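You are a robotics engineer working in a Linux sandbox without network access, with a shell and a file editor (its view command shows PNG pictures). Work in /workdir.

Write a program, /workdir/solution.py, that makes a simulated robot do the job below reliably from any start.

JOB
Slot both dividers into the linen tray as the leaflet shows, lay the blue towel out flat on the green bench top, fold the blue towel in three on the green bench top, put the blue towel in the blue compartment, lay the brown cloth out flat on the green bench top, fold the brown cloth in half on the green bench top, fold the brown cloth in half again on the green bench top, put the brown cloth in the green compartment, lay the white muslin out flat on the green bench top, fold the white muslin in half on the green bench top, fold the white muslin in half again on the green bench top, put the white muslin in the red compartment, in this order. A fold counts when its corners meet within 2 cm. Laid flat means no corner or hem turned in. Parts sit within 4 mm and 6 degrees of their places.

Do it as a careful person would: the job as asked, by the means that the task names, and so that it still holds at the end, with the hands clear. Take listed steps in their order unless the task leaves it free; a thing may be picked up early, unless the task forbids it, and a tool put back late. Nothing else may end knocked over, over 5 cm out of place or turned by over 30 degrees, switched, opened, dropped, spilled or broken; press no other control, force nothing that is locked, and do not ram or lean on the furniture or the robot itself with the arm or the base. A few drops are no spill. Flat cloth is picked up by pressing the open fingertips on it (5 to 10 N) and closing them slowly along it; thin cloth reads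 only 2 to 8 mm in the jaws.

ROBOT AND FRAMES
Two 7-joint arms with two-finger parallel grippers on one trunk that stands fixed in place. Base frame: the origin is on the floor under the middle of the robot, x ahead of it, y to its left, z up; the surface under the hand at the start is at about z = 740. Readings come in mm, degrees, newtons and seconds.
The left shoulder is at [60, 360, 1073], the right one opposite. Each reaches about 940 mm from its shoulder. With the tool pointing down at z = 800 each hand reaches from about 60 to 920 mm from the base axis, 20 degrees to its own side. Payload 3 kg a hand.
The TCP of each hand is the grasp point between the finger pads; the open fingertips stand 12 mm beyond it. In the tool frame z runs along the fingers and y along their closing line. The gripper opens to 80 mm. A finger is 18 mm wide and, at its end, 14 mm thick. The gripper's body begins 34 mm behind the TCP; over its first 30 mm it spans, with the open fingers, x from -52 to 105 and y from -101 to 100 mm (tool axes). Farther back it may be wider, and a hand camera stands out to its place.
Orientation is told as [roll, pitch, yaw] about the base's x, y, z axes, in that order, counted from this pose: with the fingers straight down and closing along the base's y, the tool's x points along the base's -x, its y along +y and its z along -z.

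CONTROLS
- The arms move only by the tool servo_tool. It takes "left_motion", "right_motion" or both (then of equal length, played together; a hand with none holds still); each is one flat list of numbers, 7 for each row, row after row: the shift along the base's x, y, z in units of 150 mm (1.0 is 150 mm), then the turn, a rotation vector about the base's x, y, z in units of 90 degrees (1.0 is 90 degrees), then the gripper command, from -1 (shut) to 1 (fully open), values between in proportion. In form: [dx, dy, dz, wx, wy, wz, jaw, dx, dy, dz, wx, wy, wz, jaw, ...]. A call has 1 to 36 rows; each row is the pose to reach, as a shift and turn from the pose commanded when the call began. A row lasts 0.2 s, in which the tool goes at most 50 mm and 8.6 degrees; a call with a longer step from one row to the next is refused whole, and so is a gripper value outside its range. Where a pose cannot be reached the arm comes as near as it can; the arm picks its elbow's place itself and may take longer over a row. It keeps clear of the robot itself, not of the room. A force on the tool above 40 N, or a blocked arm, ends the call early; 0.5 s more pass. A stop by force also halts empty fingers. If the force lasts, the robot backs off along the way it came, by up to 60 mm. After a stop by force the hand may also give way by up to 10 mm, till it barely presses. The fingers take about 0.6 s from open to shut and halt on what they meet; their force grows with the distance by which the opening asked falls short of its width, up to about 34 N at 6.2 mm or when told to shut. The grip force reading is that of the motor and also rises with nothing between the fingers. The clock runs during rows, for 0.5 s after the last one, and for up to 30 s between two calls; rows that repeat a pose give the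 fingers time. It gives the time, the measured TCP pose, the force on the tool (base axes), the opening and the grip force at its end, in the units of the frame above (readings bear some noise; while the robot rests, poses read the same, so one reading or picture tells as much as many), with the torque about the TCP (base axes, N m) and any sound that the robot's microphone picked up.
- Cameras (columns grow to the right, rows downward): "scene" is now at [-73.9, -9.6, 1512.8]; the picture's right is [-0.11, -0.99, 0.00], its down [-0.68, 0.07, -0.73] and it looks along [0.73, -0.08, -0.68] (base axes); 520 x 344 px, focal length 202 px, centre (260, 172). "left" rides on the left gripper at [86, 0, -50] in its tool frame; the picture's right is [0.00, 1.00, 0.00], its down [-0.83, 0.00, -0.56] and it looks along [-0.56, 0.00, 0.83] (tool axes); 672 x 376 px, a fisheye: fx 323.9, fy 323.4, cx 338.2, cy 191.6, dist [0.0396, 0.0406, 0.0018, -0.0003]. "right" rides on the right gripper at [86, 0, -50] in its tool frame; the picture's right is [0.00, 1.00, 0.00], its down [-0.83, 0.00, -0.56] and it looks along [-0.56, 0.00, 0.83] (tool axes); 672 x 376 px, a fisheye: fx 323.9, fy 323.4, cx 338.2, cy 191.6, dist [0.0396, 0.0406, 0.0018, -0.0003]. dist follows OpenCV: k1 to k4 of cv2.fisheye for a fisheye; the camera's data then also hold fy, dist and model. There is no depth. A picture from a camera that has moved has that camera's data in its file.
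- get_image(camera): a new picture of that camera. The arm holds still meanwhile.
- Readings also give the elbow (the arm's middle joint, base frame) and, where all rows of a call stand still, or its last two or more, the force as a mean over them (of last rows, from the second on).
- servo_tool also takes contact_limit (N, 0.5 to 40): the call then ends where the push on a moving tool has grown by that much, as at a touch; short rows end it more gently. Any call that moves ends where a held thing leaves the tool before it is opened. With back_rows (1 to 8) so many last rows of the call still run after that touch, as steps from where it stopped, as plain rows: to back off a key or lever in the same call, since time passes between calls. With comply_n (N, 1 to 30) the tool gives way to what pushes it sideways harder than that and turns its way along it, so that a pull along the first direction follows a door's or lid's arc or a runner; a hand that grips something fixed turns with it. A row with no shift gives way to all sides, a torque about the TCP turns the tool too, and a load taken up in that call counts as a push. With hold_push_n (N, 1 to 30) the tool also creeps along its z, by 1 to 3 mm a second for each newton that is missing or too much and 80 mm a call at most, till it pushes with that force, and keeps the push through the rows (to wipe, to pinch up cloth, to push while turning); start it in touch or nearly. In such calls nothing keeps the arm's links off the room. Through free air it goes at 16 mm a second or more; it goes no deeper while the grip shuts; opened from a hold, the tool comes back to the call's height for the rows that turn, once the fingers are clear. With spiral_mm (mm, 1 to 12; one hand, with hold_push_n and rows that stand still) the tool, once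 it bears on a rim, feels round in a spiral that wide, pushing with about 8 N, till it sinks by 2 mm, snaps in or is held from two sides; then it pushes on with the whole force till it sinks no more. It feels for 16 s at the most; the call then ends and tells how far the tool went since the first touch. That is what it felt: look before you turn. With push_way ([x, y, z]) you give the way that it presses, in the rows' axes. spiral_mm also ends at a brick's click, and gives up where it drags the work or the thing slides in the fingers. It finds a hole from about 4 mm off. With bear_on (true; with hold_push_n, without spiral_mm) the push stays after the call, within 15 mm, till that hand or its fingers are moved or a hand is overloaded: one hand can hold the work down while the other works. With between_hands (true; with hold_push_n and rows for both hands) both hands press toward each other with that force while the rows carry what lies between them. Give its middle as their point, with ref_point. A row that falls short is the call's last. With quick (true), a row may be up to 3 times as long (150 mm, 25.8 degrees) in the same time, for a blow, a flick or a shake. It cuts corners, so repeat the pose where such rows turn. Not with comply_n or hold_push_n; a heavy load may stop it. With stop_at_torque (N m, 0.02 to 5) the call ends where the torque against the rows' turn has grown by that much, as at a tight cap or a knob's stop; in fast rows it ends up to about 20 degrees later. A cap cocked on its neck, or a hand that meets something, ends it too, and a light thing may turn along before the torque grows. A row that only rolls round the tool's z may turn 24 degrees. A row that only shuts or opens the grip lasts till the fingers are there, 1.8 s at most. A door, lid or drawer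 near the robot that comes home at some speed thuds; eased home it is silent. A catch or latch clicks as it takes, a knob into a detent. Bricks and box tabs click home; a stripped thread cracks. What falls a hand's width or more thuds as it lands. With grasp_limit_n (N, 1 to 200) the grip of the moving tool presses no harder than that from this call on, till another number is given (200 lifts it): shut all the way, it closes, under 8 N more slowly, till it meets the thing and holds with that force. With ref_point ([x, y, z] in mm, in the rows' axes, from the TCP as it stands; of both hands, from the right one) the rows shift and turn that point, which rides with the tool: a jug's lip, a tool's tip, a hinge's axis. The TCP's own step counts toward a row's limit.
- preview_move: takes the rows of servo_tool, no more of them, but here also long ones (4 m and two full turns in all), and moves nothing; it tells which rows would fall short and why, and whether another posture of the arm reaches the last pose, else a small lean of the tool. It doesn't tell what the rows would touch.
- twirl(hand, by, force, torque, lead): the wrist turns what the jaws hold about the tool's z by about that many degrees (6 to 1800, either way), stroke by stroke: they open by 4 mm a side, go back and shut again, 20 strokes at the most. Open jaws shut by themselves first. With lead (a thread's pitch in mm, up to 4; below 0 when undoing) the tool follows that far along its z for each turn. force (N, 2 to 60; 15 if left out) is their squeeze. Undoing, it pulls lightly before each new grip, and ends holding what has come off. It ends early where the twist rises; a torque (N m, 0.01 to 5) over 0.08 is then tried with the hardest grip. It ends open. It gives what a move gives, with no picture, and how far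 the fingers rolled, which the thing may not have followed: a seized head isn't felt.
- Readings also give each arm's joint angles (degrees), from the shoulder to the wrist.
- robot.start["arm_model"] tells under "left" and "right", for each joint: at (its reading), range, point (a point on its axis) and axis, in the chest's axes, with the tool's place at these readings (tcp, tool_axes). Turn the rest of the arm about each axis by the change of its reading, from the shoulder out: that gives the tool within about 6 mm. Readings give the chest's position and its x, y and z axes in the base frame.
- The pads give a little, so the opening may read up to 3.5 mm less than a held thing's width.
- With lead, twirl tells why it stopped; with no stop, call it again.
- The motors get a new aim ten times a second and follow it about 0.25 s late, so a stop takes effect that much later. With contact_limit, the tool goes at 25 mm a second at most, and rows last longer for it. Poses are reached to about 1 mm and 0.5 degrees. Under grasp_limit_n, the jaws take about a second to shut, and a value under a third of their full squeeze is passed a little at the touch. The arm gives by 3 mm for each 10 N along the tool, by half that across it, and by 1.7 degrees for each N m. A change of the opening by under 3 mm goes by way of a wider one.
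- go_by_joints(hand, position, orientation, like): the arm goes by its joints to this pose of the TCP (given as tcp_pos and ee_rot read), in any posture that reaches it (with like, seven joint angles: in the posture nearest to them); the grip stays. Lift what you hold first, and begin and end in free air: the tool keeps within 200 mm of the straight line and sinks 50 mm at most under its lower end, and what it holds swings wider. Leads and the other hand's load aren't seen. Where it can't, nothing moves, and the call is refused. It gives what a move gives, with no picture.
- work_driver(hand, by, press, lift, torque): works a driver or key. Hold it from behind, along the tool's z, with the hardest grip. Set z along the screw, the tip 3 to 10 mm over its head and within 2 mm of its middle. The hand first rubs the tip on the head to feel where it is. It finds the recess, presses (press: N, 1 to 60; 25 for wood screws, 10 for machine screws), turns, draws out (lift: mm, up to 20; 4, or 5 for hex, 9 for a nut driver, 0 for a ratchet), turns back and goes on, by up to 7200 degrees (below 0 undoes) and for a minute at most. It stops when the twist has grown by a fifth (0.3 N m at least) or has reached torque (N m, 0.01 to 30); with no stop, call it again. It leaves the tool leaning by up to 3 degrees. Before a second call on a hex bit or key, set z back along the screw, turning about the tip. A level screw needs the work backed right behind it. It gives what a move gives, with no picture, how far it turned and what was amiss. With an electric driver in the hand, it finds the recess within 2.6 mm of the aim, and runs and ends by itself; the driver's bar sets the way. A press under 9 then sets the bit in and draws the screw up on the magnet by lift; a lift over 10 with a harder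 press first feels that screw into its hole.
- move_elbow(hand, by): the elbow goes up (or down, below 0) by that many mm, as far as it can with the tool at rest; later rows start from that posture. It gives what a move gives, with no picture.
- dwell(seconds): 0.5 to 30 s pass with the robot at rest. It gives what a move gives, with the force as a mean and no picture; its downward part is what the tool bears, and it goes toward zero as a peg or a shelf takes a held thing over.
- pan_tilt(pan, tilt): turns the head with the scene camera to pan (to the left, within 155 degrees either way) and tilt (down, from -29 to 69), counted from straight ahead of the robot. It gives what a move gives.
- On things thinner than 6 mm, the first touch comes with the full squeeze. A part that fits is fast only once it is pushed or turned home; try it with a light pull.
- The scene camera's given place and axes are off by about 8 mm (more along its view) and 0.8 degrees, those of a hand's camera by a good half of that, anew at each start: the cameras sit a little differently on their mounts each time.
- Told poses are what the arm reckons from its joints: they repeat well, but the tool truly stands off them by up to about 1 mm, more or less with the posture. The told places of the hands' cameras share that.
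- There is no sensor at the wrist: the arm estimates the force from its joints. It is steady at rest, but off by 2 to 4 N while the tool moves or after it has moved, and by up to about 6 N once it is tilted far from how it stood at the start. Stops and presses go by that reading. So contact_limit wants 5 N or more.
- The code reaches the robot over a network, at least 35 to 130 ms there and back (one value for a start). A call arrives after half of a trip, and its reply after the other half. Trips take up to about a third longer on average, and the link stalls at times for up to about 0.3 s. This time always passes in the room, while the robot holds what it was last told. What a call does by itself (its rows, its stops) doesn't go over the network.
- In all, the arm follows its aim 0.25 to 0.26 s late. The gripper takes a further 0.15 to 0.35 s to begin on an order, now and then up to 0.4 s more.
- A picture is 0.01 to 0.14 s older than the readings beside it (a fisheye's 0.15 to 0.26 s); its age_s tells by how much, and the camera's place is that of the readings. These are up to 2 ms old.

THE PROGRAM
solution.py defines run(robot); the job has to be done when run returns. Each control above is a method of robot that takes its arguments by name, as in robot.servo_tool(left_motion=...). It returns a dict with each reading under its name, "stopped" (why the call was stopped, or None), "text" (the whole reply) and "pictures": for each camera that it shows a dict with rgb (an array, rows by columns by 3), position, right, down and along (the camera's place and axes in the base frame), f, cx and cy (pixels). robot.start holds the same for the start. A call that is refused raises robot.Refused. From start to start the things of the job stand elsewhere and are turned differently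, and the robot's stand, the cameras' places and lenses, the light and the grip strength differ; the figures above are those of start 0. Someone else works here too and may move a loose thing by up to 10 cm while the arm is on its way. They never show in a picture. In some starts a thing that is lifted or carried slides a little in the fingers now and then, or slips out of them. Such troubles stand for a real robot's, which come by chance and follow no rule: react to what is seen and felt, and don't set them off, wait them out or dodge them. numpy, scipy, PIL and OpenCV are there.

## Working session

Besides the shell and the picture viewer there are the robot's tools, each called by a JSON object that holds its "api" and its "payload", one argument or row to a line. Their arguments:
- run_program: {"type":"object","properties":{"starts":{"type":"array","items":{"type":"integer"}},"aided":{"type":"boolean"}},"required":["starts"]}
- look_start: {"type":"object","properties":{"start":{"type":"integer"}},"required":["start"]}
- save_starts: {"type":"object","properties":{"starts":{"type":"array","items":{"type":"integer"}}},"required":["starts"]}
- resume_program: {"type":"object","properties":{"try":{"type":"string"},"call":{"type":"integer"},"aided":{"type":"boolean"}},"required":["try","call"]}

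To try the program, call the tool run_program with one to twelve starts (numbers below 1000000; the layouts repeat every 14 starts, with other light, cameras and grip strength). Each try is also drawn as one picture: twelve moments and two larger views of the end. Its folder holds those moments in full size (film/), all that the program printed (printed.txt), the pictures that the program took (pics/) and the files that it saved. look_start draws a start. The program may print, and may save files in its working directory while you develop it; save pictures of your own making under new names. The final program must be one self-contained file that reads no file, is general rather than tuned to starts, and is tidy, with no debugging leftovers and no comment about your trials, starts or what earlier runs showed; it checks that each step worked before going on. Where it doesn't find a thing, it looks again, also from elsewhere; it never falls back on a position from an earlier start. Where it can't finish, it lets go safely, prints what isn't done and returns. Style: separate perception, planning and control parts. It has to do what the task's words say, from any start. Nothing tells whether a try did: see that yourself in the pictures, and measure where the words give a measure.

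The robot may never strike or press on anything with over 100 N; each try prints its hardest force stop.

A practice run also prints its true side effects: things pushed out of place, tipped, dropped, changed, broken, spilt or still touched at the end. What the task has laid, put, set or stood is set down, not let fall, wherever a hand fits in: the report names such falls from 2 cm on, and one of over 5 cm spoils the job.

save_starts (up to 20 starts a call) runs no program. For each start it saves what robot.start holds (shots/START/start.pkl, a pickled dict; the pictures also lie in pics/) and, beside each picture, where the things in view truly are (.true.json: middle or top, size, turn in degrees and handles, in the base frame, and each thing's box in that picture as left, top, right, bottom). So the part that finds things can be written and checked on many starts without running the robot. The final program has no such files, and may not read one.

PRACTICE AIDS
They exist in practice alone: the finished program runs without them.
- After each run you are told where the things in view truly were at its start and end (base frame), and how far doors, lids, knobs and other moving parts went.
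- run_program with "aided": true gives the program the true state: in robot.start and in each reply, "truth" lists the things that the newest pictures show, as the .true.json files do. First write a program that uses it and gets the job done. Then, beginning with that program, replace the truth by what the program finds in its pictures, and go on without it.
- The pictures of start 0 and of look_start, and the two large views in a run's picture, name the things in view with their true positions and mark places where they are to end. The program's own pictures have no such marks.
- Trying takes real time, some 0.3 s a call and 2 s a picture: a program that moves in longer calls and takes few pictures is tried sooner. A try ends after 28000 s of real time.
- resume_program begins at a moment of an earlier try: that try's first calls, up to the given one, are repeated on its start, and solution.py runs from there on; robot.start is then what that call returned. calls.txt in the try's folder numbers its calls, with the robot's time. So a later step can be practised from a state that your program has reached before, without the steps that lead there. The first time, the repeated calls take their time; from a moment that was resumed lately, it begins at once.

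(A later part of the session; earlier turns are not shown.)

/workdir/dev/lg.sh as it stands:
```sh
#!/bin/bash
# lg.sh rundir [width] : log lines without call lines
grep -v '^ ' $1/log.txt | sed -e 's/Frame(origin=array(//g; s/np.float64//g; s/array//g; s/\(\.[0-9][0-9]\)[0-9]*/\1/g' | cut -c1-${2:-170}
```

{"api": "resume_program", "payload": {
  "try": "015_start6",
  "call": 67,
  "aided": true
}}

```text
start 6: the program ran to its end; ended at 143 s after 25 calls; force stops 2, the hardest at 58 N; side effects: press cloth is still touched; picture: runs/019_start6/film.png
truly, at the start (base frame, mm): long divider middle [764.0, -382.0, 761.0], turned -92.0 degrees; short divider middle [856.0, -245.0, 761.0], turned 2.0 degrees; blue towel middle [674.0, -221.0, 760.0], its own corners [[748.0, -128.0, 741.0], [649.0, -179.0, 741.0], [621.0, -246.0, 788.0], [773.0, -281.0, 741.0]], 25% lying open; green bench top top [913.0, -245.0, 740.0], turned -90.0 degrees; blue compartment top [756.0, -716.0, 746.0], turned -90.0 degrees; brown cloth middle [731.0, 2.0, 755.0], its own corners [[795.0, 43.0, 741.0], [662.0, 82.0, 762.0], [634.0, 1.0, 741.0], [830.0, -86.0, 741.0]], 36% lying open; green compartment top [847.0, -533.0, 746.0], turned -90.0 degrees; white muslin middle [729.0, 286.0, 755.0], its own corners [[780.0, 300.0, 741.0], [715.0, 338.0, 741.0], [590.0, 276.0, 741.0], [794.0, 214.0, 741.0]], 31% lying open; red compartment top [664.0, -533.0, 746.0], turned -90.0 degrees
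truly, at the end (base frame, mm): long divider middle [764.0, -382.0, 761.0], turned -92.0 degrees; short divider middle [880.0, -244.0, 745.0], turned -179.0 degrees; blue towel middle [782.0, -725.0, 775.0], its own corners [[815.0, -765.0, 747.0], [737.0, -737.0, 747.0], [640.0, -728.0, 762.0], [834.0, -786.0, 754.0]], 15% lying open; green bench top top [913.0, -245.0, 740.0], turned -90.0 degrees; blue compartment top [756.0, -716.0, 746.0], turned -90.0 degrees; brown cloth middle [642.0, -20.0, 740.0], its own corners [[780.0, 113.0, 741.0], [509.0, 112.0, 742.0], [527.0, -151.0, 715.0], [772.0, -151.0, 741.0]], 93% lying open; green compartment top [847.0, -533.0, 746.0], turned -90.0 degrees; white muslin middle [729.0, 286.0, 755.0], its own corners [[780.0, 300.0, 741.0], [715.0, 338.0, 741.0], [590.0, 276.0, 741.0], [794.0, 214.0, 741.0]], 31% lying open; red compartment top [664.0, -533.0, 746.0], turned -90.0 degrees; gift box left lid wing middle [634.0, -104.0, 581.0], turned to 0.0 degrees (shut 90.0, open 0.0); gift box left back ear middle [624.0, -205.0, 581.0], turned to 0.0 degrees (shut 90.0, open 0.0); gift box left side middle [623.0, -307.0, 581.0], turned to 0.0 degrees (shut 90.0, open 0.0); gift box lid middle [738.0, -107.0, 581.0], turned to 0.0 degrees (shut 90.0, open 0.0); sesame tin middle [763.0, 95.0, 601.0], turned -90.0 degrees; gift box back wall middle [738.0, -204.0, 581.0], turned to -0.0 degrees (shut 90.0, open 0.0); gift box lid flap middle [738.0, -15.0, 581.0], turned to 0.0 degrees (shut 90.0, open 0.0)
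truly, parts that move: gift box left lid wing turns from 90 (shut) to 0 (open) degrees: 0 at the start, 0 to 0 on the way, 0 at the end; gift box left back ear turns from 90 (shut) to 0 (open) degrees: 0 at the start, 0 to 0 on the way, 0 at the end; gift box left side turns from 90 (shut) to 0 (open) degrees: 0 at the start, 0 to 0 on the way, 0 at the end; gift box left front ear turns from 90 (shut) to 0 (open) degrees: -0 at the start, -0 to -0 on the way, -0 at the end; gift box lid turns from 90 (shut) to 0 (open) degrees: 0 at the start, 0 to 0 on the way, 0 at the end; gift box back wall turns from 90 (shut) to 0 (open) degrees: -0 at the start, -0 to -0 on the way, -0 at the end; gift box lid flap turns from 90 (shut) to 0 (open) degrees: 0 at the start, 0 to 0 on the way, 0 at the end
_over(p,name,clamp(p,name,{h:c[1]+SIDE[h]*(W/2-24) for h in HANDS}),far-24)
    ~~~~~~~~~^^^^^^^^^^^^^^^^^^^^^^^^^^^^^^^^^^^^^^^^^^^^^^^^^^^^^^^^^^^^^^^^^^^^^^
  File "solution.py", line 1445, in turn_over
    feasible(p,together(P[::2])); a.go(together(P),(25,8)); cams(p,name,'down',list(S))
                                  ~~~~^^^^^^^^^^^^^^^^^^^^
  File "solution.py", line 1037, in go
    raise Setback(stopped)
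<run_path>.Setback: stopped in row 2 (right hand): the force on the tool passed its limit at 58 N (the readings are from after the stop); the commanded pose is now the measured one
```

```bash
cd /workdir; ls runs; dev/lg.sh runs/019_start6 220; grep '^   \.' runs/019_start6/log.txt | tail -20 | cut -c1-260
```

```text
002_start0
003_start0
003_start3
003_start6
004_start0
004_start3
004_start6
005_start0
005_start1
005_start2
005_start3
005_start4
005_start5
005_start6
005_start7
006_start2
006_start7
007_start1
007_start3
007_start5
007_start7
008_start0
008_start1
008_start12
008_start13
008_start3
008_start8
009_start0
009_start1
009_start12
009_start13
009_start5
009_start8
010_start1
010_start13
010_start3
010_start5
010_start8
011_start10
011_start2
011_start4
011_start9
012_start0
012_start1
012_start10
012_start11
012_start2
012_start3
012_start4
012_start5
012_start6
012_start7
012_start8
012_start9
013_start8
014_start7
015_start0
015_start1
015_start10
015_start11
015_start2
015_start3
015_start4
015_start5
015_start6
015_start7
015_start8
015_start9
016_start6
017_start6
018_start6
019_start6
[  0     0s w    1] RESUMED 015_start6 106.2
[  1     0s w    2]  ([[864, 29, 741], [598, 21, 741], [592, -238, 741], [855, -238, 741]], 0.95, 751.0)
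[  9   117s w   23] LOOK brown area 0.96 box [703. -28.] -90 [277.3 271.3] ([[838, 108, 741], [572, 100, 741], [567, -161, 741], [829, -160, 741]], 0.96, 752.0)
[ 17   128s w   48] FOLD0 brown area 0.84 box [663. -19.] -90 [271.3 239.3] ([[780, 113, 741], [512, 111, 736], [520, -150, 717], [772, -151, 741]], 0.93, 749.0)
[ 23   142s w   87] clamp None {'left': (28.8, ([  0.8,   1.1, -14.6])), 'right': (28.8, ([  1.5,  -0.3, -14.9]))} ([[780, 113, 741], [509, 112, 742], [515, -151, 718], [772, -151, 741]], 0.94, 749.0)
[ 25   143s w   92] Traceback (most recent call last):
<run_path>.Setback: stopped in row 2 (right hand): the force on the tool passed its limit at 58 N (the readings are from after the stop); the commanded pose is now the measured one

[ 25   143s w   92] END
   .   2  108.8 9 {'quick': True} l[727.3   0.6 816.6][ -0.  -0. -90.] F[ 0. -0.  0.] w75.9 g0 r[ 569.1 -539.6 1127.7][-0. 16.  0.] F[ 1.  4. -0.] w80.1 g0 
   .   3  110.0 3  l[728.6   1.3 756.5][  0.  -0. -90.] F[1. 2. 0.] w75.9 g0 
   .   4  111.2 3 {'hold_push_n': 6, 'push_way': [0, 0, -1]} l[728.8   0.7 753.3][  0.  -0. -90.] F[0. 1. 6.] w75.9 g0 
   .   5  113.6 9 {'hold_push_n': 6, 'push_way': [0, 0, -1]} l[700.4  84.  753.4][  0.  -0. -90.] F[-1. -3.  7.] w75.9 g0 
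   .   6  114.6 2  l[700.   85.6 809.9][  0.   0. -90.] F[ 1. -1. -0.] w75.9 g0 
   .   7  117.2 9 {'quick': True} l[ 705.1  157.3 1147.8][ 0. 16.  0.] F[ 0.  0. -1.] w80.1 g0 r[ 705.2 -158.  1148.8][-0. 16. -0.] F[-1.  4. -0.] w80.1 g0 
   .  10  119.9 8 {'quick': True} l[ 568.6  539.9 1129.2][ 0. 16.  0.] F[-0. -2.  2.] w80.1 g0 r[608.8 -27.5 816.9][ 0. -0.  0.] F[ 1.  3. -1.] w75.9 g0 
   .  11  121.1 3  r[609.  -28.6 756.1][ 0. -0.  0.] F[0. 3. 2.] w75.9 g0 
   .  12  122.3 3 {'hold_push_n': 6, 'push_way': [0, 0, -1]} r[609.6 -27.9 753. ][0. 0. 0.] F[-2.  2.  6.] w75.9 g0 
   .  13  124.3 7 {'hold_push_n': 6, 'push_way': [0, 0, -1]} r[549.1 -19.7 753.3][0. 0. 0.] F[0. 2. 8.] w75.9 g0 
   .  14  125.3 2  r[547.5 -20.6 810.4][0. 0. 0.] F[-1.  4.  1.] w75.9 g0 
   .  15  127.8 8 {'quick': True} l[ 704.7  158.2 1148.2][ 0. 16.  0.] F[-2.  1.  1.] w80.1 g0 r[ 705.1 -157.2 1148.4][ 0. 16.  0.] F[-2.  3.  2.] w80.1 g0 
   .  18  131.7 10 {'quick': True} l[479.1  92.2 891. ][ 70.  -0. -90.] F[1. 3. 2.] w60.0 g0 r[ 478.  -131.3  891.8][-70.  -0.  90.] F[6. 0. 2.] w60.0 g0 
   .  20  133.4 5  l[503.5  92.3 742.2][ 90.   0. -90.] F[2. 2. 2.] w60.0 g0 r[ 504.3 -130.2  741.2][-90.   0.  90.] F[ 4. -2.  2.] w60.0 g0 
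   .  21  134.7 2 {'contact_limit': 10} l[520.2  93.3 741.4][ 90.   0. -90.] F[1. 2. 3.] w60.0 g0 r[ 519.  -130.7  741.5][-90.  -0.  90.] F[ 5. -2.  3.] w60.0 g0 
   .  22  135.7 1  l[518.9  93.6 728.7][ 89.   0. -90.] F[1. 3. 2.] w33.0 g0 r[ 519.4 -131.   726.6][-89.   0.  90.] F[13. -1. -5.] w28.8 g32 STOP stopped in row 1 (left hand): the force on the tool passed its limit at 55 N (the readings are from after the 
   .  23  141.5 2  l[519.2  93.8 726.9][ 89.   0. -90.] F[ 1.  2. -9.] w28.8 g32 
   .  25  142.6 22  l[519.4  93.8 727. ][ 88.   0. -90.] F[ 4.  4. -6.] w29.1 g32 r[ 519.6 -130.7  728.2][-88.   0.  90.] F[ 5. -3.  4.] w41.1 g2 STOP stopped in row 2 (right hand): the force on the tool passed its limit at 58 N (the readings are from after th
```

```bash
cd /workdir/dev; wc -l p*.py e_*.py; cat build.sh; cat p0_head.py p1_geom.py
```

```text
   66 p0_head.py
   64 p1_geom.py
  197 p2a_view.py
  171 p2b_tray.py
  118 p2c_cloth.py
  199 p3a_pose.py
  135 p3b_cloth.py
  131 p4a_arms.py
  149 p5a_job.py
   46 e_a.py
   11 e_cal.py
    7 e_div.py
   15 e_f.py
  213 e_g.py
   76 e_h.py
  111 e_lib.py
   58 e_sq.py
 1767 total
#!/bin/bash
# build.sh EXPERIMENT.py  -> development build;  build.sh final -> clean file
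cd /workdir/dev
if [ "$1" = final ]; then cat p[0-9]*.py | grep -v '# DEV$' > ../solution.py
else (cat p[0-9]*.py | sed 's/^def run(robot)/def main(robot)/'; cat harness.py; cat "$@" </dev/null) > ../solution.py; fi
python3 -m py_compile ../solution.py && wc -l ../solution.py
"""Fit the dividers into the linen tray, then spread, fold and stow three cloths.

Lengths are in mm, angles in degrees, forces in N; places are in the robot's base frame.
The file has four parts: geometry, perception, planning and control. The job follows them.
"""
import itertools
from dataclasses import dataclass, replace

import cv2
import numpy as np
from scipy import ndimage
from scipy.optimize import least_squares
from scipy.spatial.transform import Rotation

# The robot
HANDS = ("left", "right")
SIDE = {"left": 1.0, "right": -1.0}
SHOULDER = {"left": np.array([60.0, 360.0, 1073.0]), "right": np.array([60.0, -360.0, 1073.0])}
WRIST_REACH, WRIST_BEHIND_TCP, WRIST_ASIDE = 715.0, 207.0, 88.0
WRIST_TURN = (-203.0, 113.0)
FINGERTIP, FULLY_OPEN = 12.0, 80.0
GRIPPER_UNDERSIDE = [(x, y, -34.0) for x, half in ((-52, 60), (0, 101), (105, 60)) for y in (-half, half)]
HAND_BALLS = np.array([(0, -70, -62, 36), (0, 70, -62, 36), (0, 0, -70, 52), (75, -35, -60, 36),
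                       (75, 35, -60, 36), (0, 0, -140, 58), (0, 0, -215, 62)], float)
CAMERA_IN_TOOL, CAMERA_SQUINT = np.array([86.0, 0.0, -50.0]), 34.0

# The bench, the tray and its dividers
BENCH_Z, BENCH_WIDTH, BENCH_RIM = 740.0, 1176.0, 7.0
TRAY_HALF, TRAY_INNER_HALF = 186.0, 178.0
TRAY_FLOOR_Z, TRAY_RIM_Z = BENCH_Z + 6.0, BENCH_Z + 40.0
PATCH_NEAR, PATCH_FAR = 12.0, 171.0
COMPARTMENT_MIDDLE = 91.5
DIVIDER_THICKNESS, DIVIDER_HEIGHT = 10.0, 42.0


@dataclass(frozen=True)
class Divider:
    """A divider, its place in the tray's frame, and where along it the fingers may hold it."""
    name: str
    length: float
    place: tuple
    turn: float
    holds: tuple


DIVIDERS = (Divider("long divider", 354.0, (0.0, 0.0), 0.0, (28.0, -28.0)),
            Divider("short divider", 171.0, (0.0, COMPARTMENT_MIDDLE), 90.0, (0, 25, -25, 45, -45)))


@dataclass(frozen=True)
class Cloth:
    """A cloth, its size, the layers that each fold makes, and its place in the tray's frame."""
    name: str
    colour: str
    size: tuple
    folds: tuple
    compartment: str
    place: tuple


CLOTHS = (Cloth("blue towel", "blue", (400.0, 300.0), (3,), "blue", (0.0, -COMPARTMENT_MIDDLE)),
          Cloth("brown cloth", "brown", (275.0, 275.0), (2, 2), "green",
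                (COMPARTMENT_MIDDLE, COMPARTMENT_MIDDLE)),
          Cloth("white muslin", "white", (275.0, 275.0), (2, 2), "red",
                (-COMPARTMENT_MIDDLE, COMPARTMENT_MIDDLE)))
CLOTH_COLOURS = tuple(cloth.colour for cloth in CLOTHS)


# ----------------------------------------------------------------------------------------------
# Geometry
# ----------------------------------------------------------------------------------------------

UP = np.array([0.0, 0.0, 1.0])
FINGERS_DOWN = np.diag([-1.0, 1.0, -1.0])


def unit(v):
    v = np.asarray(v, float)
    return v / max(np.linalg.norm(v), 1e-9)


def heading(degrees):
    return np.array([np.cos(np.radians(degrees)), np.sin(np.radians(degrees))])


def bearing(v):
    return float(np.degrees(np.arctan2(v[1], v[0])))


def left_of(v):
    return np.array([-v[1], v[0]])


def wrap(angle, period=360.0):
    return (angle + period / 2) % period - period / 2


def dist(a, b):
    return float(np.linalg.norm(np.asarray(a, float) - np.asarray(b, float)))


def at_height(xy, z):
    xy = np.asarray(xy, float)
    return np.concatenate([xy[..., :2], np.full(xy.shape[:-1] + (1,), z)], axis=-1)


def rotation(vector_degrees):
    return Rotation.from_rotvec(np.asarray(vector_degrees, float), degrees=True).as_matrix()


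def fit_line(points):
    """The middle of the points, and their direction from the first toward the last."""
    middle = points.mean(axis=0)
    direction = np.linalg.svd(points - middle, full_matrices=False)[2][0]
    return middle, direction if direction @ (points[-1] - points[0]) >= 0 else -direction


@dataclass
class Frame:
    """A place and a turn in the plane of the bench."""
    origin: np.ndarray
    yaw: float

    def world(self, local):
        local, x = np.asarray(local, float), heading(self.yaw)
        return self.origin + local[..., :1] * x + local[..., 1:2] * left_of(x)

    def local(self, world):
        x = heading(self.yaw)
        return (np.asarray(world, float)[..., :2] - self.origin) @ np.array([x, left_of(x)]).T
```

```bash
cd /workdir/dev; cat p2a_view.py p2c_cloth.py
```

```text
# ----------------------------------------------------------------------------------------------
# Perception
# ----------------------------------------------------------------------------------------------

# Colours as log(red/green), log(blue/green), counted from the green of the bench top.
TINT = {"bench": (0.0, 0.0), "wood": (0.40, -0.34), "red patch": (0.92, -0.05),
        "green patch": (-0.26, -0.28), "blue patch": (-0.21, 0.45),
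        "blue": (-0.17, 0.41), "brown": (0.43, -0.33), "white": (0.17, 0.04)}


class Camera:
    """What has been learnt of a camera: the errors of its told pose, and its colour cast.

    `mount` holds a shift and a turn in the camera's axes, then the arm's tilt about x and y.
    """
    MOUNT_SPREAD = (4.0, 4.0, 4.0, 0.45, 0.45, 0.45, 0.3, 0.3)

    def __init__(self):
        self.mount = np.zeros(8)
        self.bench_chroma = np.zeros(2)

    def learn_cast(self, view):
        self.bench_chroma = np.zeros(2)
        rgb, shown = view.sample(Grid(550, 1000, -450, 450, 4.0).points(BENCH_Z))
        tints, commonest = view.tint(rgb[shown]), np.array([-0.19, -0.10])
        for radius in (0.2, 0.12, 0.08, 0.06):
            near = np.linalg.norm(tints - commonest, axis=1) < radius
            if near.sum() > 50:
                commonest = np.median(tints[near], axis=0)
        self.bench_chroma = commonest


class View:
    """One picture, and the mapping between it and the room."""

    def __init__(self, picture, camera, opening=None):
        self.picture, self.camera = picture, camera
        self.told_axes = Rotation.from_matrix(
            np.array([picture[k] for k in ("right", "down", "along")], float).T).as_matrix()
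        self.rgb = np.asarray(picture["rgb"], np.float32)
        self.free = self._outside_fingers(opening)

    @property
    def position(self):
        return self.picture["position"] + self.told_axes @ self.camera.mount[:3]

    def _pixels(self, in_camera):
        p = self.picture
        radius = np.maximum(np.hypot(in_camera[..., 0], in_camera[..., 1]), 1e-9)
        angle = np.minimum(np.arctan2(radius, in_camera[..., 2]), 1.5)
        if p.get("model") == "fisheye":
            bent = angle * np.polyval(list(p["dist"])[::-1] + [1.0], angle ** 2)
        else:
            bent = np.tan(angle)
        focal = np.array([p["f"], p.get("fy", p["f"])])
        return in_camera[..., :2] * (bent / radius)[..., None] * focal + [p["cx"], p["cy"]]

    def project(self, points):
        mount = self.camera.mount
        axes = rotation([*mount[6:], 0.0]) @ self.told_axes @ rotation(mount[3:6])
        return self._pixels((points - self.position) @ axes) - 0.5

    def slid_to(self, points, z):
        """Where the lines of sight through these points cross a height."""
        rays = points - self.position
        return self.position + rays * (z - self.position[2]) / rays[..., 2:]

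    def _outside_fingers(self, opening):
        free = np.ones(self.rgb.shape[:2], np.uint8)
        if opening is not None:
            camera_axes = np.array([[0, 1, 0], [-0.83, 0, -0.56], [-0.56, 0, 0.83]]).T
            for side in (-1, 1):
                box = [(x, side * (opening / 2 + y), z) for x in (-16, 16)
                       for y, z in ((-8, 16), (22, 16), (42, -36), (-8, -36))]
                outline = self._pixels((np.array(box) - CAMERA_IN_TOOL) @ camera_axes)
                cv2.fillConvexPoly(free, cv2.convexHull(outline.astype(np.int32)), 0)
        free[[0, -1], :] = free[:, [0, -1]] = 0
        return free

    def sample(self, points):
        """Colours at a 2-D array of points in the room, and which of them the picture shows."""
        x, y = np.moveaxis(self.project(points).astype(np.float32), -1, 0)
        return (cv2.remap(self.rgb, x, y, cv2.INTER_LINEAR),
                cv2.remap(self.free, x, y, cv2.INTER_NEAREST) > 0)

    def tint(self, rgb):
        """Colour ratios, which are much the same in light and in shade."""
        log = np.log(rgb + 4.0)
        return log[..., ::2] - log[..., 1:2] - self.camera.bench_chroma

    def mismatch(self, rgb, name):
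        """How far colours are from a named one. Overexposure makes it paler."""
        fullness = np.where(rgb.max(axis=-1, keepdims=True) > 248, 0.7, 1.0)
        return np.linalg.norm(self.tint(rgb) - fullness * TINT[name], axis=-1)

    def coloured(self, points, name, tolerance):
        rgb, shown = self.sample(points)
        return shown & (self.mismatch(cv2.blur(rgb, (3, 3)), name) < tolerance)


class Grid:
    """A level raster: rows run along x, columns along y."""

    def __init__(self, x0, x1, y0, y1, step):
        self.first, self.step = np.array([x0, y0], float), step
        self.xy = np.stack(np.meshgrid(np.arange(x0, x1, step), np.arange(y0, y1, step),
                                       indexing="ij"), axis=-1).astype(float)

    @classmethod
    def around(cls, xy, half, step):
        return cls(xy[0] - half, xy[0] + half, xy[1] - half, xy[1] + half, step)

    def points(self, z):
        return at_height(self.xy, z)

    def at(self, raster, xy):
        cell = np.moveaxis((np.asarray(xy) - self.first) / self.step, -1, 0)
        return ndimage.map_coordinates(raster.astype(np.float32), cell, order=1)


def blobs(mask, least=1):
    """The connected parts of a mask, largest first."""
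    count, labels, stats, _ = cv2.connectedComponentsWithStats(mask.astype(np.uint8))
    order = 1 + np.argsort(-stats[1:count, cv2.CC_STAT_AREA])
    return [labels == i for i in order if stats[i, cv2.CC_STAT_AREA] >= least]


def opened(mask, size):
    disc = cv2.getStructuringElement(cv2.MORPH_ELLIPSE, (size, size))
    return cv2.morphologyEx(mask.astype(np.uint8), cv2.MORPH_OPEN, disc) > 0


def find_edges(view, points, outward, inside, outside, search):
    """Look along `outward` from each point for the step between two colours.

    Gives which points have such a step, and the pixels of those steps.
    """
    pixel = np.median(np.linalg.norm(points - view.position, axis=1)) / view.picture["f"]
    offsets = np.arange(-search - 3 * pixel, search + 3 * pixel, pixel / 4)
    lines = points[:, None] + offsets[:, None] * outward[:, None]
    rgb, shown = view.sample(lines)
    change = np.subtract(TINT[outside], TINT[inside])
    share = (view.tint(rgb) - TINT[inside]) @ change / (change @ change)
    slope = ndimage.gaussian_filter1d(np.clip(share, -0.2, 1.2), 4, axis=1, order=1)
    rows = np.arange(len(points))
    peak = 10 + np.argmax(slope[:, 10:-10], axis=1)
    before, after = rgb[rows, peak - 10], rgb[rows, peak + 10]
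    found = (shown[rows, peak - 10] & shown[rows, peak + 10]
             & (view.mismatch(before, inside) < 0.22) & (view.mismatch(after, outside) < 0.35))
    across = rgb[rows[:, None], peak[:, None] + np.arange(-10, 11)] - before[:, None]
    step = after - before
    mixed = np.einsum("nkc,nc->nk", across, step) / (np.sum(step ** 2, axis=1)[:, None] + 1e-6)
    where = offsets[peak] + (0.5 - mixed).sum(axis=1) * pixel / 4
    found &= np.abs(where - offsets[peak]) < 1.5 * pixel
    return found, view.project(points + where[:, None] * outward)[found]


def along_edges(edges, spacing):
    """Points on (start, end) edges with their normals, which point to the edge's right."""
    points, normals = [], []
    for start, end in np.asarray(edges, float):
        count = max(int(dist(start, end) / spacing), 2)
        points += list(start + np.linspace(0.06, 0.94, count)[:, None] * (end - start))
        normals += [-left_of(unit(end - start))] * count
    return np.array(points), np.array(normals)


def box_edges(x0, x1, y0, y1):
    corners = [(x0, y0), (x1, y0), (x1, y1), (x0, y1)]
    return list(zip(corners, corners[1:] + corners[:1]))


class EdgeMatch:
    """Points of a model's edges, paired with the edges that one view shows."""

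    def __init__(self, view, frame, z, local, normals, inside, outside, search):
        self.view, self.z, self.local, self.pixels, self.normals = view, z, local[:0], None, None
        if len(local) == 0:
            return
        points = at_height(frame.world(local), z)
        outward = at_height(frame.world(normals) - frame.origin, 0.0)
        found, self.pixels = find_edges(view, points, outward, inside, outside, search)
        tangent = view.project(points + np.cross(UP, outward)) - view.project(points)
        tangent = tangent[found] / np.linalg.norm(tangent[found], axis=1, keepdims=True)
        self.local, self.normals = local[found], tangent[:, ::-1] * [1, -1]

    def errors(self, frame):
        if len(self.local) == 0:
            return np.zeros(0)
        pixels = self.view.project(at_height(frame.world(self.local), self.z))
        return np.sum((pixels - self.pixels) * self.normals, axis=1)


def robust_fit(errors, start, scale):
    return least_squares(errors, start, loss="cauchy", f_scale=scale, max_nfev=25).x


@dataclass(eq=False)
class Tip:
    """A place where a cloth's outline juts out. It may be a corner, or the end of a fold."""
    xy: np.ndarray
    index: int
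    inward: np.ndarray
    edges: dict
    angle: float
    bluntness: float
    runs: tuple
    mottle: float
    parallax: float
    chance: float = 0.0


def colour_share(view, points, colour):
    """How fully each point shows the cloth's colour rather than the bench's or another cloth's."""
    rgb, shown = view.sample(points)
    rgb = cv2.GaussianBlur(rgb, (0, 0), 0.7)
    tints, own = view.tint(rgb), np.array(TINT[colour])
    share = np.clip(tints @ own / (own @ own), 0.0, 1.0)
    rivals = np.min([np.linalg.norm(tints - TINT[other], axis=-1) * (1.6 if other == "white" else 1.0)
                     for other in CLOTH_COLOURS if other != colour], axis=0)
    mine = np.linalg.norm(tints - share[..., None] * own, axis=-1)
    share[rivals < mine * (1.6 if colour == "white" else 1.0)] = 0.0
    return share, shown, rgb.sum(axis=-1)


class Outline:
    """What a cloth covers of a level surface, as far as all views agree on it."""
    STEP = 2.0

    def __init__(self, grid, mask, shares, brightness):
        self.grid, self.mask, self.shares, self.brightness = grid, mask, shares, brightness
        self.area = mask.sum() * grid.step ** 2
        self.middle = grid.xy[mask].mean(axis=0)
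        self.depth = ndimage.distance_transform_edt(mask) * grid.step
        self.rim = self._trace_rim()

    @classmethod
    def find(cls, views, colour, grid, allowed, z=BENCH_Z + 1):
        shares, shown, brightness = zip(*(colour_share(v, grid.points(z), colour) for v in views))
        shares = [np.where(seen, share, 1.0) for share, seen in zip(shares, shown)]
        covered = (np.min(shares, axis=0) > 0.45) & np.any(shown, axis=0) & allowed
        cores = blobs(opened(covered, 7), 3000 / grid.step ** 2)
        if not cores:
            return None
        mask = ndimage.binary_dilation(cores[0], iterations=8, mask=opened(covered, 2) | cores[0])
        mask = ndimage.binary_fill_holes(mask)
        middle = at_height(grid.xy[mask].mean(axis=0), z)
        nearest = np.argmin([dist(view.position, middle) for view in views])
        return cls(grid, mask, shares, brightness[nearest])

    def _trace_rim(self):
        """Evenly spaced points round the cloth, anticlockwise."""
        fine = cv2.resize(self.mask.astype(np.float32), None, fx=3, fy=3, interpolation=cv2.INTER_LINEAR)
        contours = cv2.findContours((fine > 0.4).astype(np.uint8), cv2.RETR_EXTERNAL,
                                    cv2.CHAIN_APPROX_NONE)[0]
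        cells = max(contours, key=len)[:, 0, ::-1].astype(float)
        points = self.grid.first + ndimage.gaussian_filter1d(cells - 1, 2.5, axis=0,
                                                             mode="wrap") * self.grid.step / 3
        closed = np.vstack([points, points[:1]])
        along = np.append(0.0, np.cumsum(np.linalg.norm(np.diff(closed, axis=0), axis=1)))
        steps = np.arange(0.0, along[-1] - self.STEP / 2, self.STEP)
        return np.stack([np.interp(steps, along, closed[:, k]) for k in (0, 1)], axis=1)

    def stretch(self, index, first, last):
        """The rim's points from `first` to `last` mm on from a point of it."""
        way = 1 if last >= first else -1
        offsets = np.arange(round(first / self.STEP), round(last / self.STEP) + way, way)
        return self.rim[(index + offsets) % len(self.rim)]

    def straight_run(self, index, way, tolerance=2.5):
        """How far the rim runs straight on from a point."""
        length = 16.0
        while length < 420:
            points = self.stretch(index, 6 * way, (length + 6) * way)
            if np.abs((points - points[0]) @ left_of(unit(points[-1] - points[0]))).max() > tolerance:
                break
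            length += 6
        return length

    def tips(self):
        ahead, behind = (np.roll(self.rim, k, axis=0) - self.rim for k in (-9, 9))
        turn = 180 - np.degrees(np.arctan2(ahead[:, 0] * behind[:, 1] - ahead[:, 1] * behind[:, 0],
                                           np.sum(ahead * behind, axis=1))) % 360
        peaks = (turn == ndimage.maximum_filter1d(turn, 19, mode="wrap")) & (turn > 28)
        return [self._tip(index) for index in np.flatnonzero(peaks)]

    def _tip(self, index):
        (a, u), (b, v) = (fit_line(self.stretch(index, 6 * way, 30 * way)) for way in (1, -1))
        inward = unit(left_of(u) - left_of(v)) if u @ v < 0 else unit(u + v)
        xy = self.rim[index]
        bluntness = (abs((xy - a) @ left_of(u)) + abs((xy - b) @ left_of(v))) / 2
        near = np.linalg.norm(self.grid.xy - xy, axis=-1) < 45
        inside = self.brightness[near & (self.depth > 4.5)]
        mottle = inside.std() / inside.mean() if len(inside) > 5 else 1.0
        disputed = near & (np.ptp(self.shares, axis=0) > 0.5)
        return Tip(xy, index, inward, {1: u, -1: v}, float(np.degrees(np.arccos(np.clip(u @ v, -1, 1)))), bluntness,
                   (self.straight_run(index, 1), self.straight_run(index, -1)), mottle,
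                   disputed.sum() * self.grid.step ** 2 / 90)

    def box(self):
        """The smallest rectangle round the cloth: its frame, x along the longer side, and its size."""
        middle, size, turn = cv2.minAreaRect(self.rim.astype(np.float32))
        turn += 90.0 if size[1] > size[0] else 0.0
        return Frame(np.array(middle), wrap(turn, 180.0)), np.array(sorted(size, reverse=True))


def find_cloth(views, colour, tray, bench):
    """The outline of a cloth that lies on the bench, or None."""
    grid = Grid(500, 1080, -500, 560, 2.0)
    on_bench = bench.local(grid.xy)
    allowed = ((on_bench[..., 0] > 2) & (on_bench[..., 1] < -2)
               & (np.abs(tray.local(grid.xy)).max(axis=-1) > TRAY_HALF + 4))
    return Outline.find(views, colour, grid, allowed)
```

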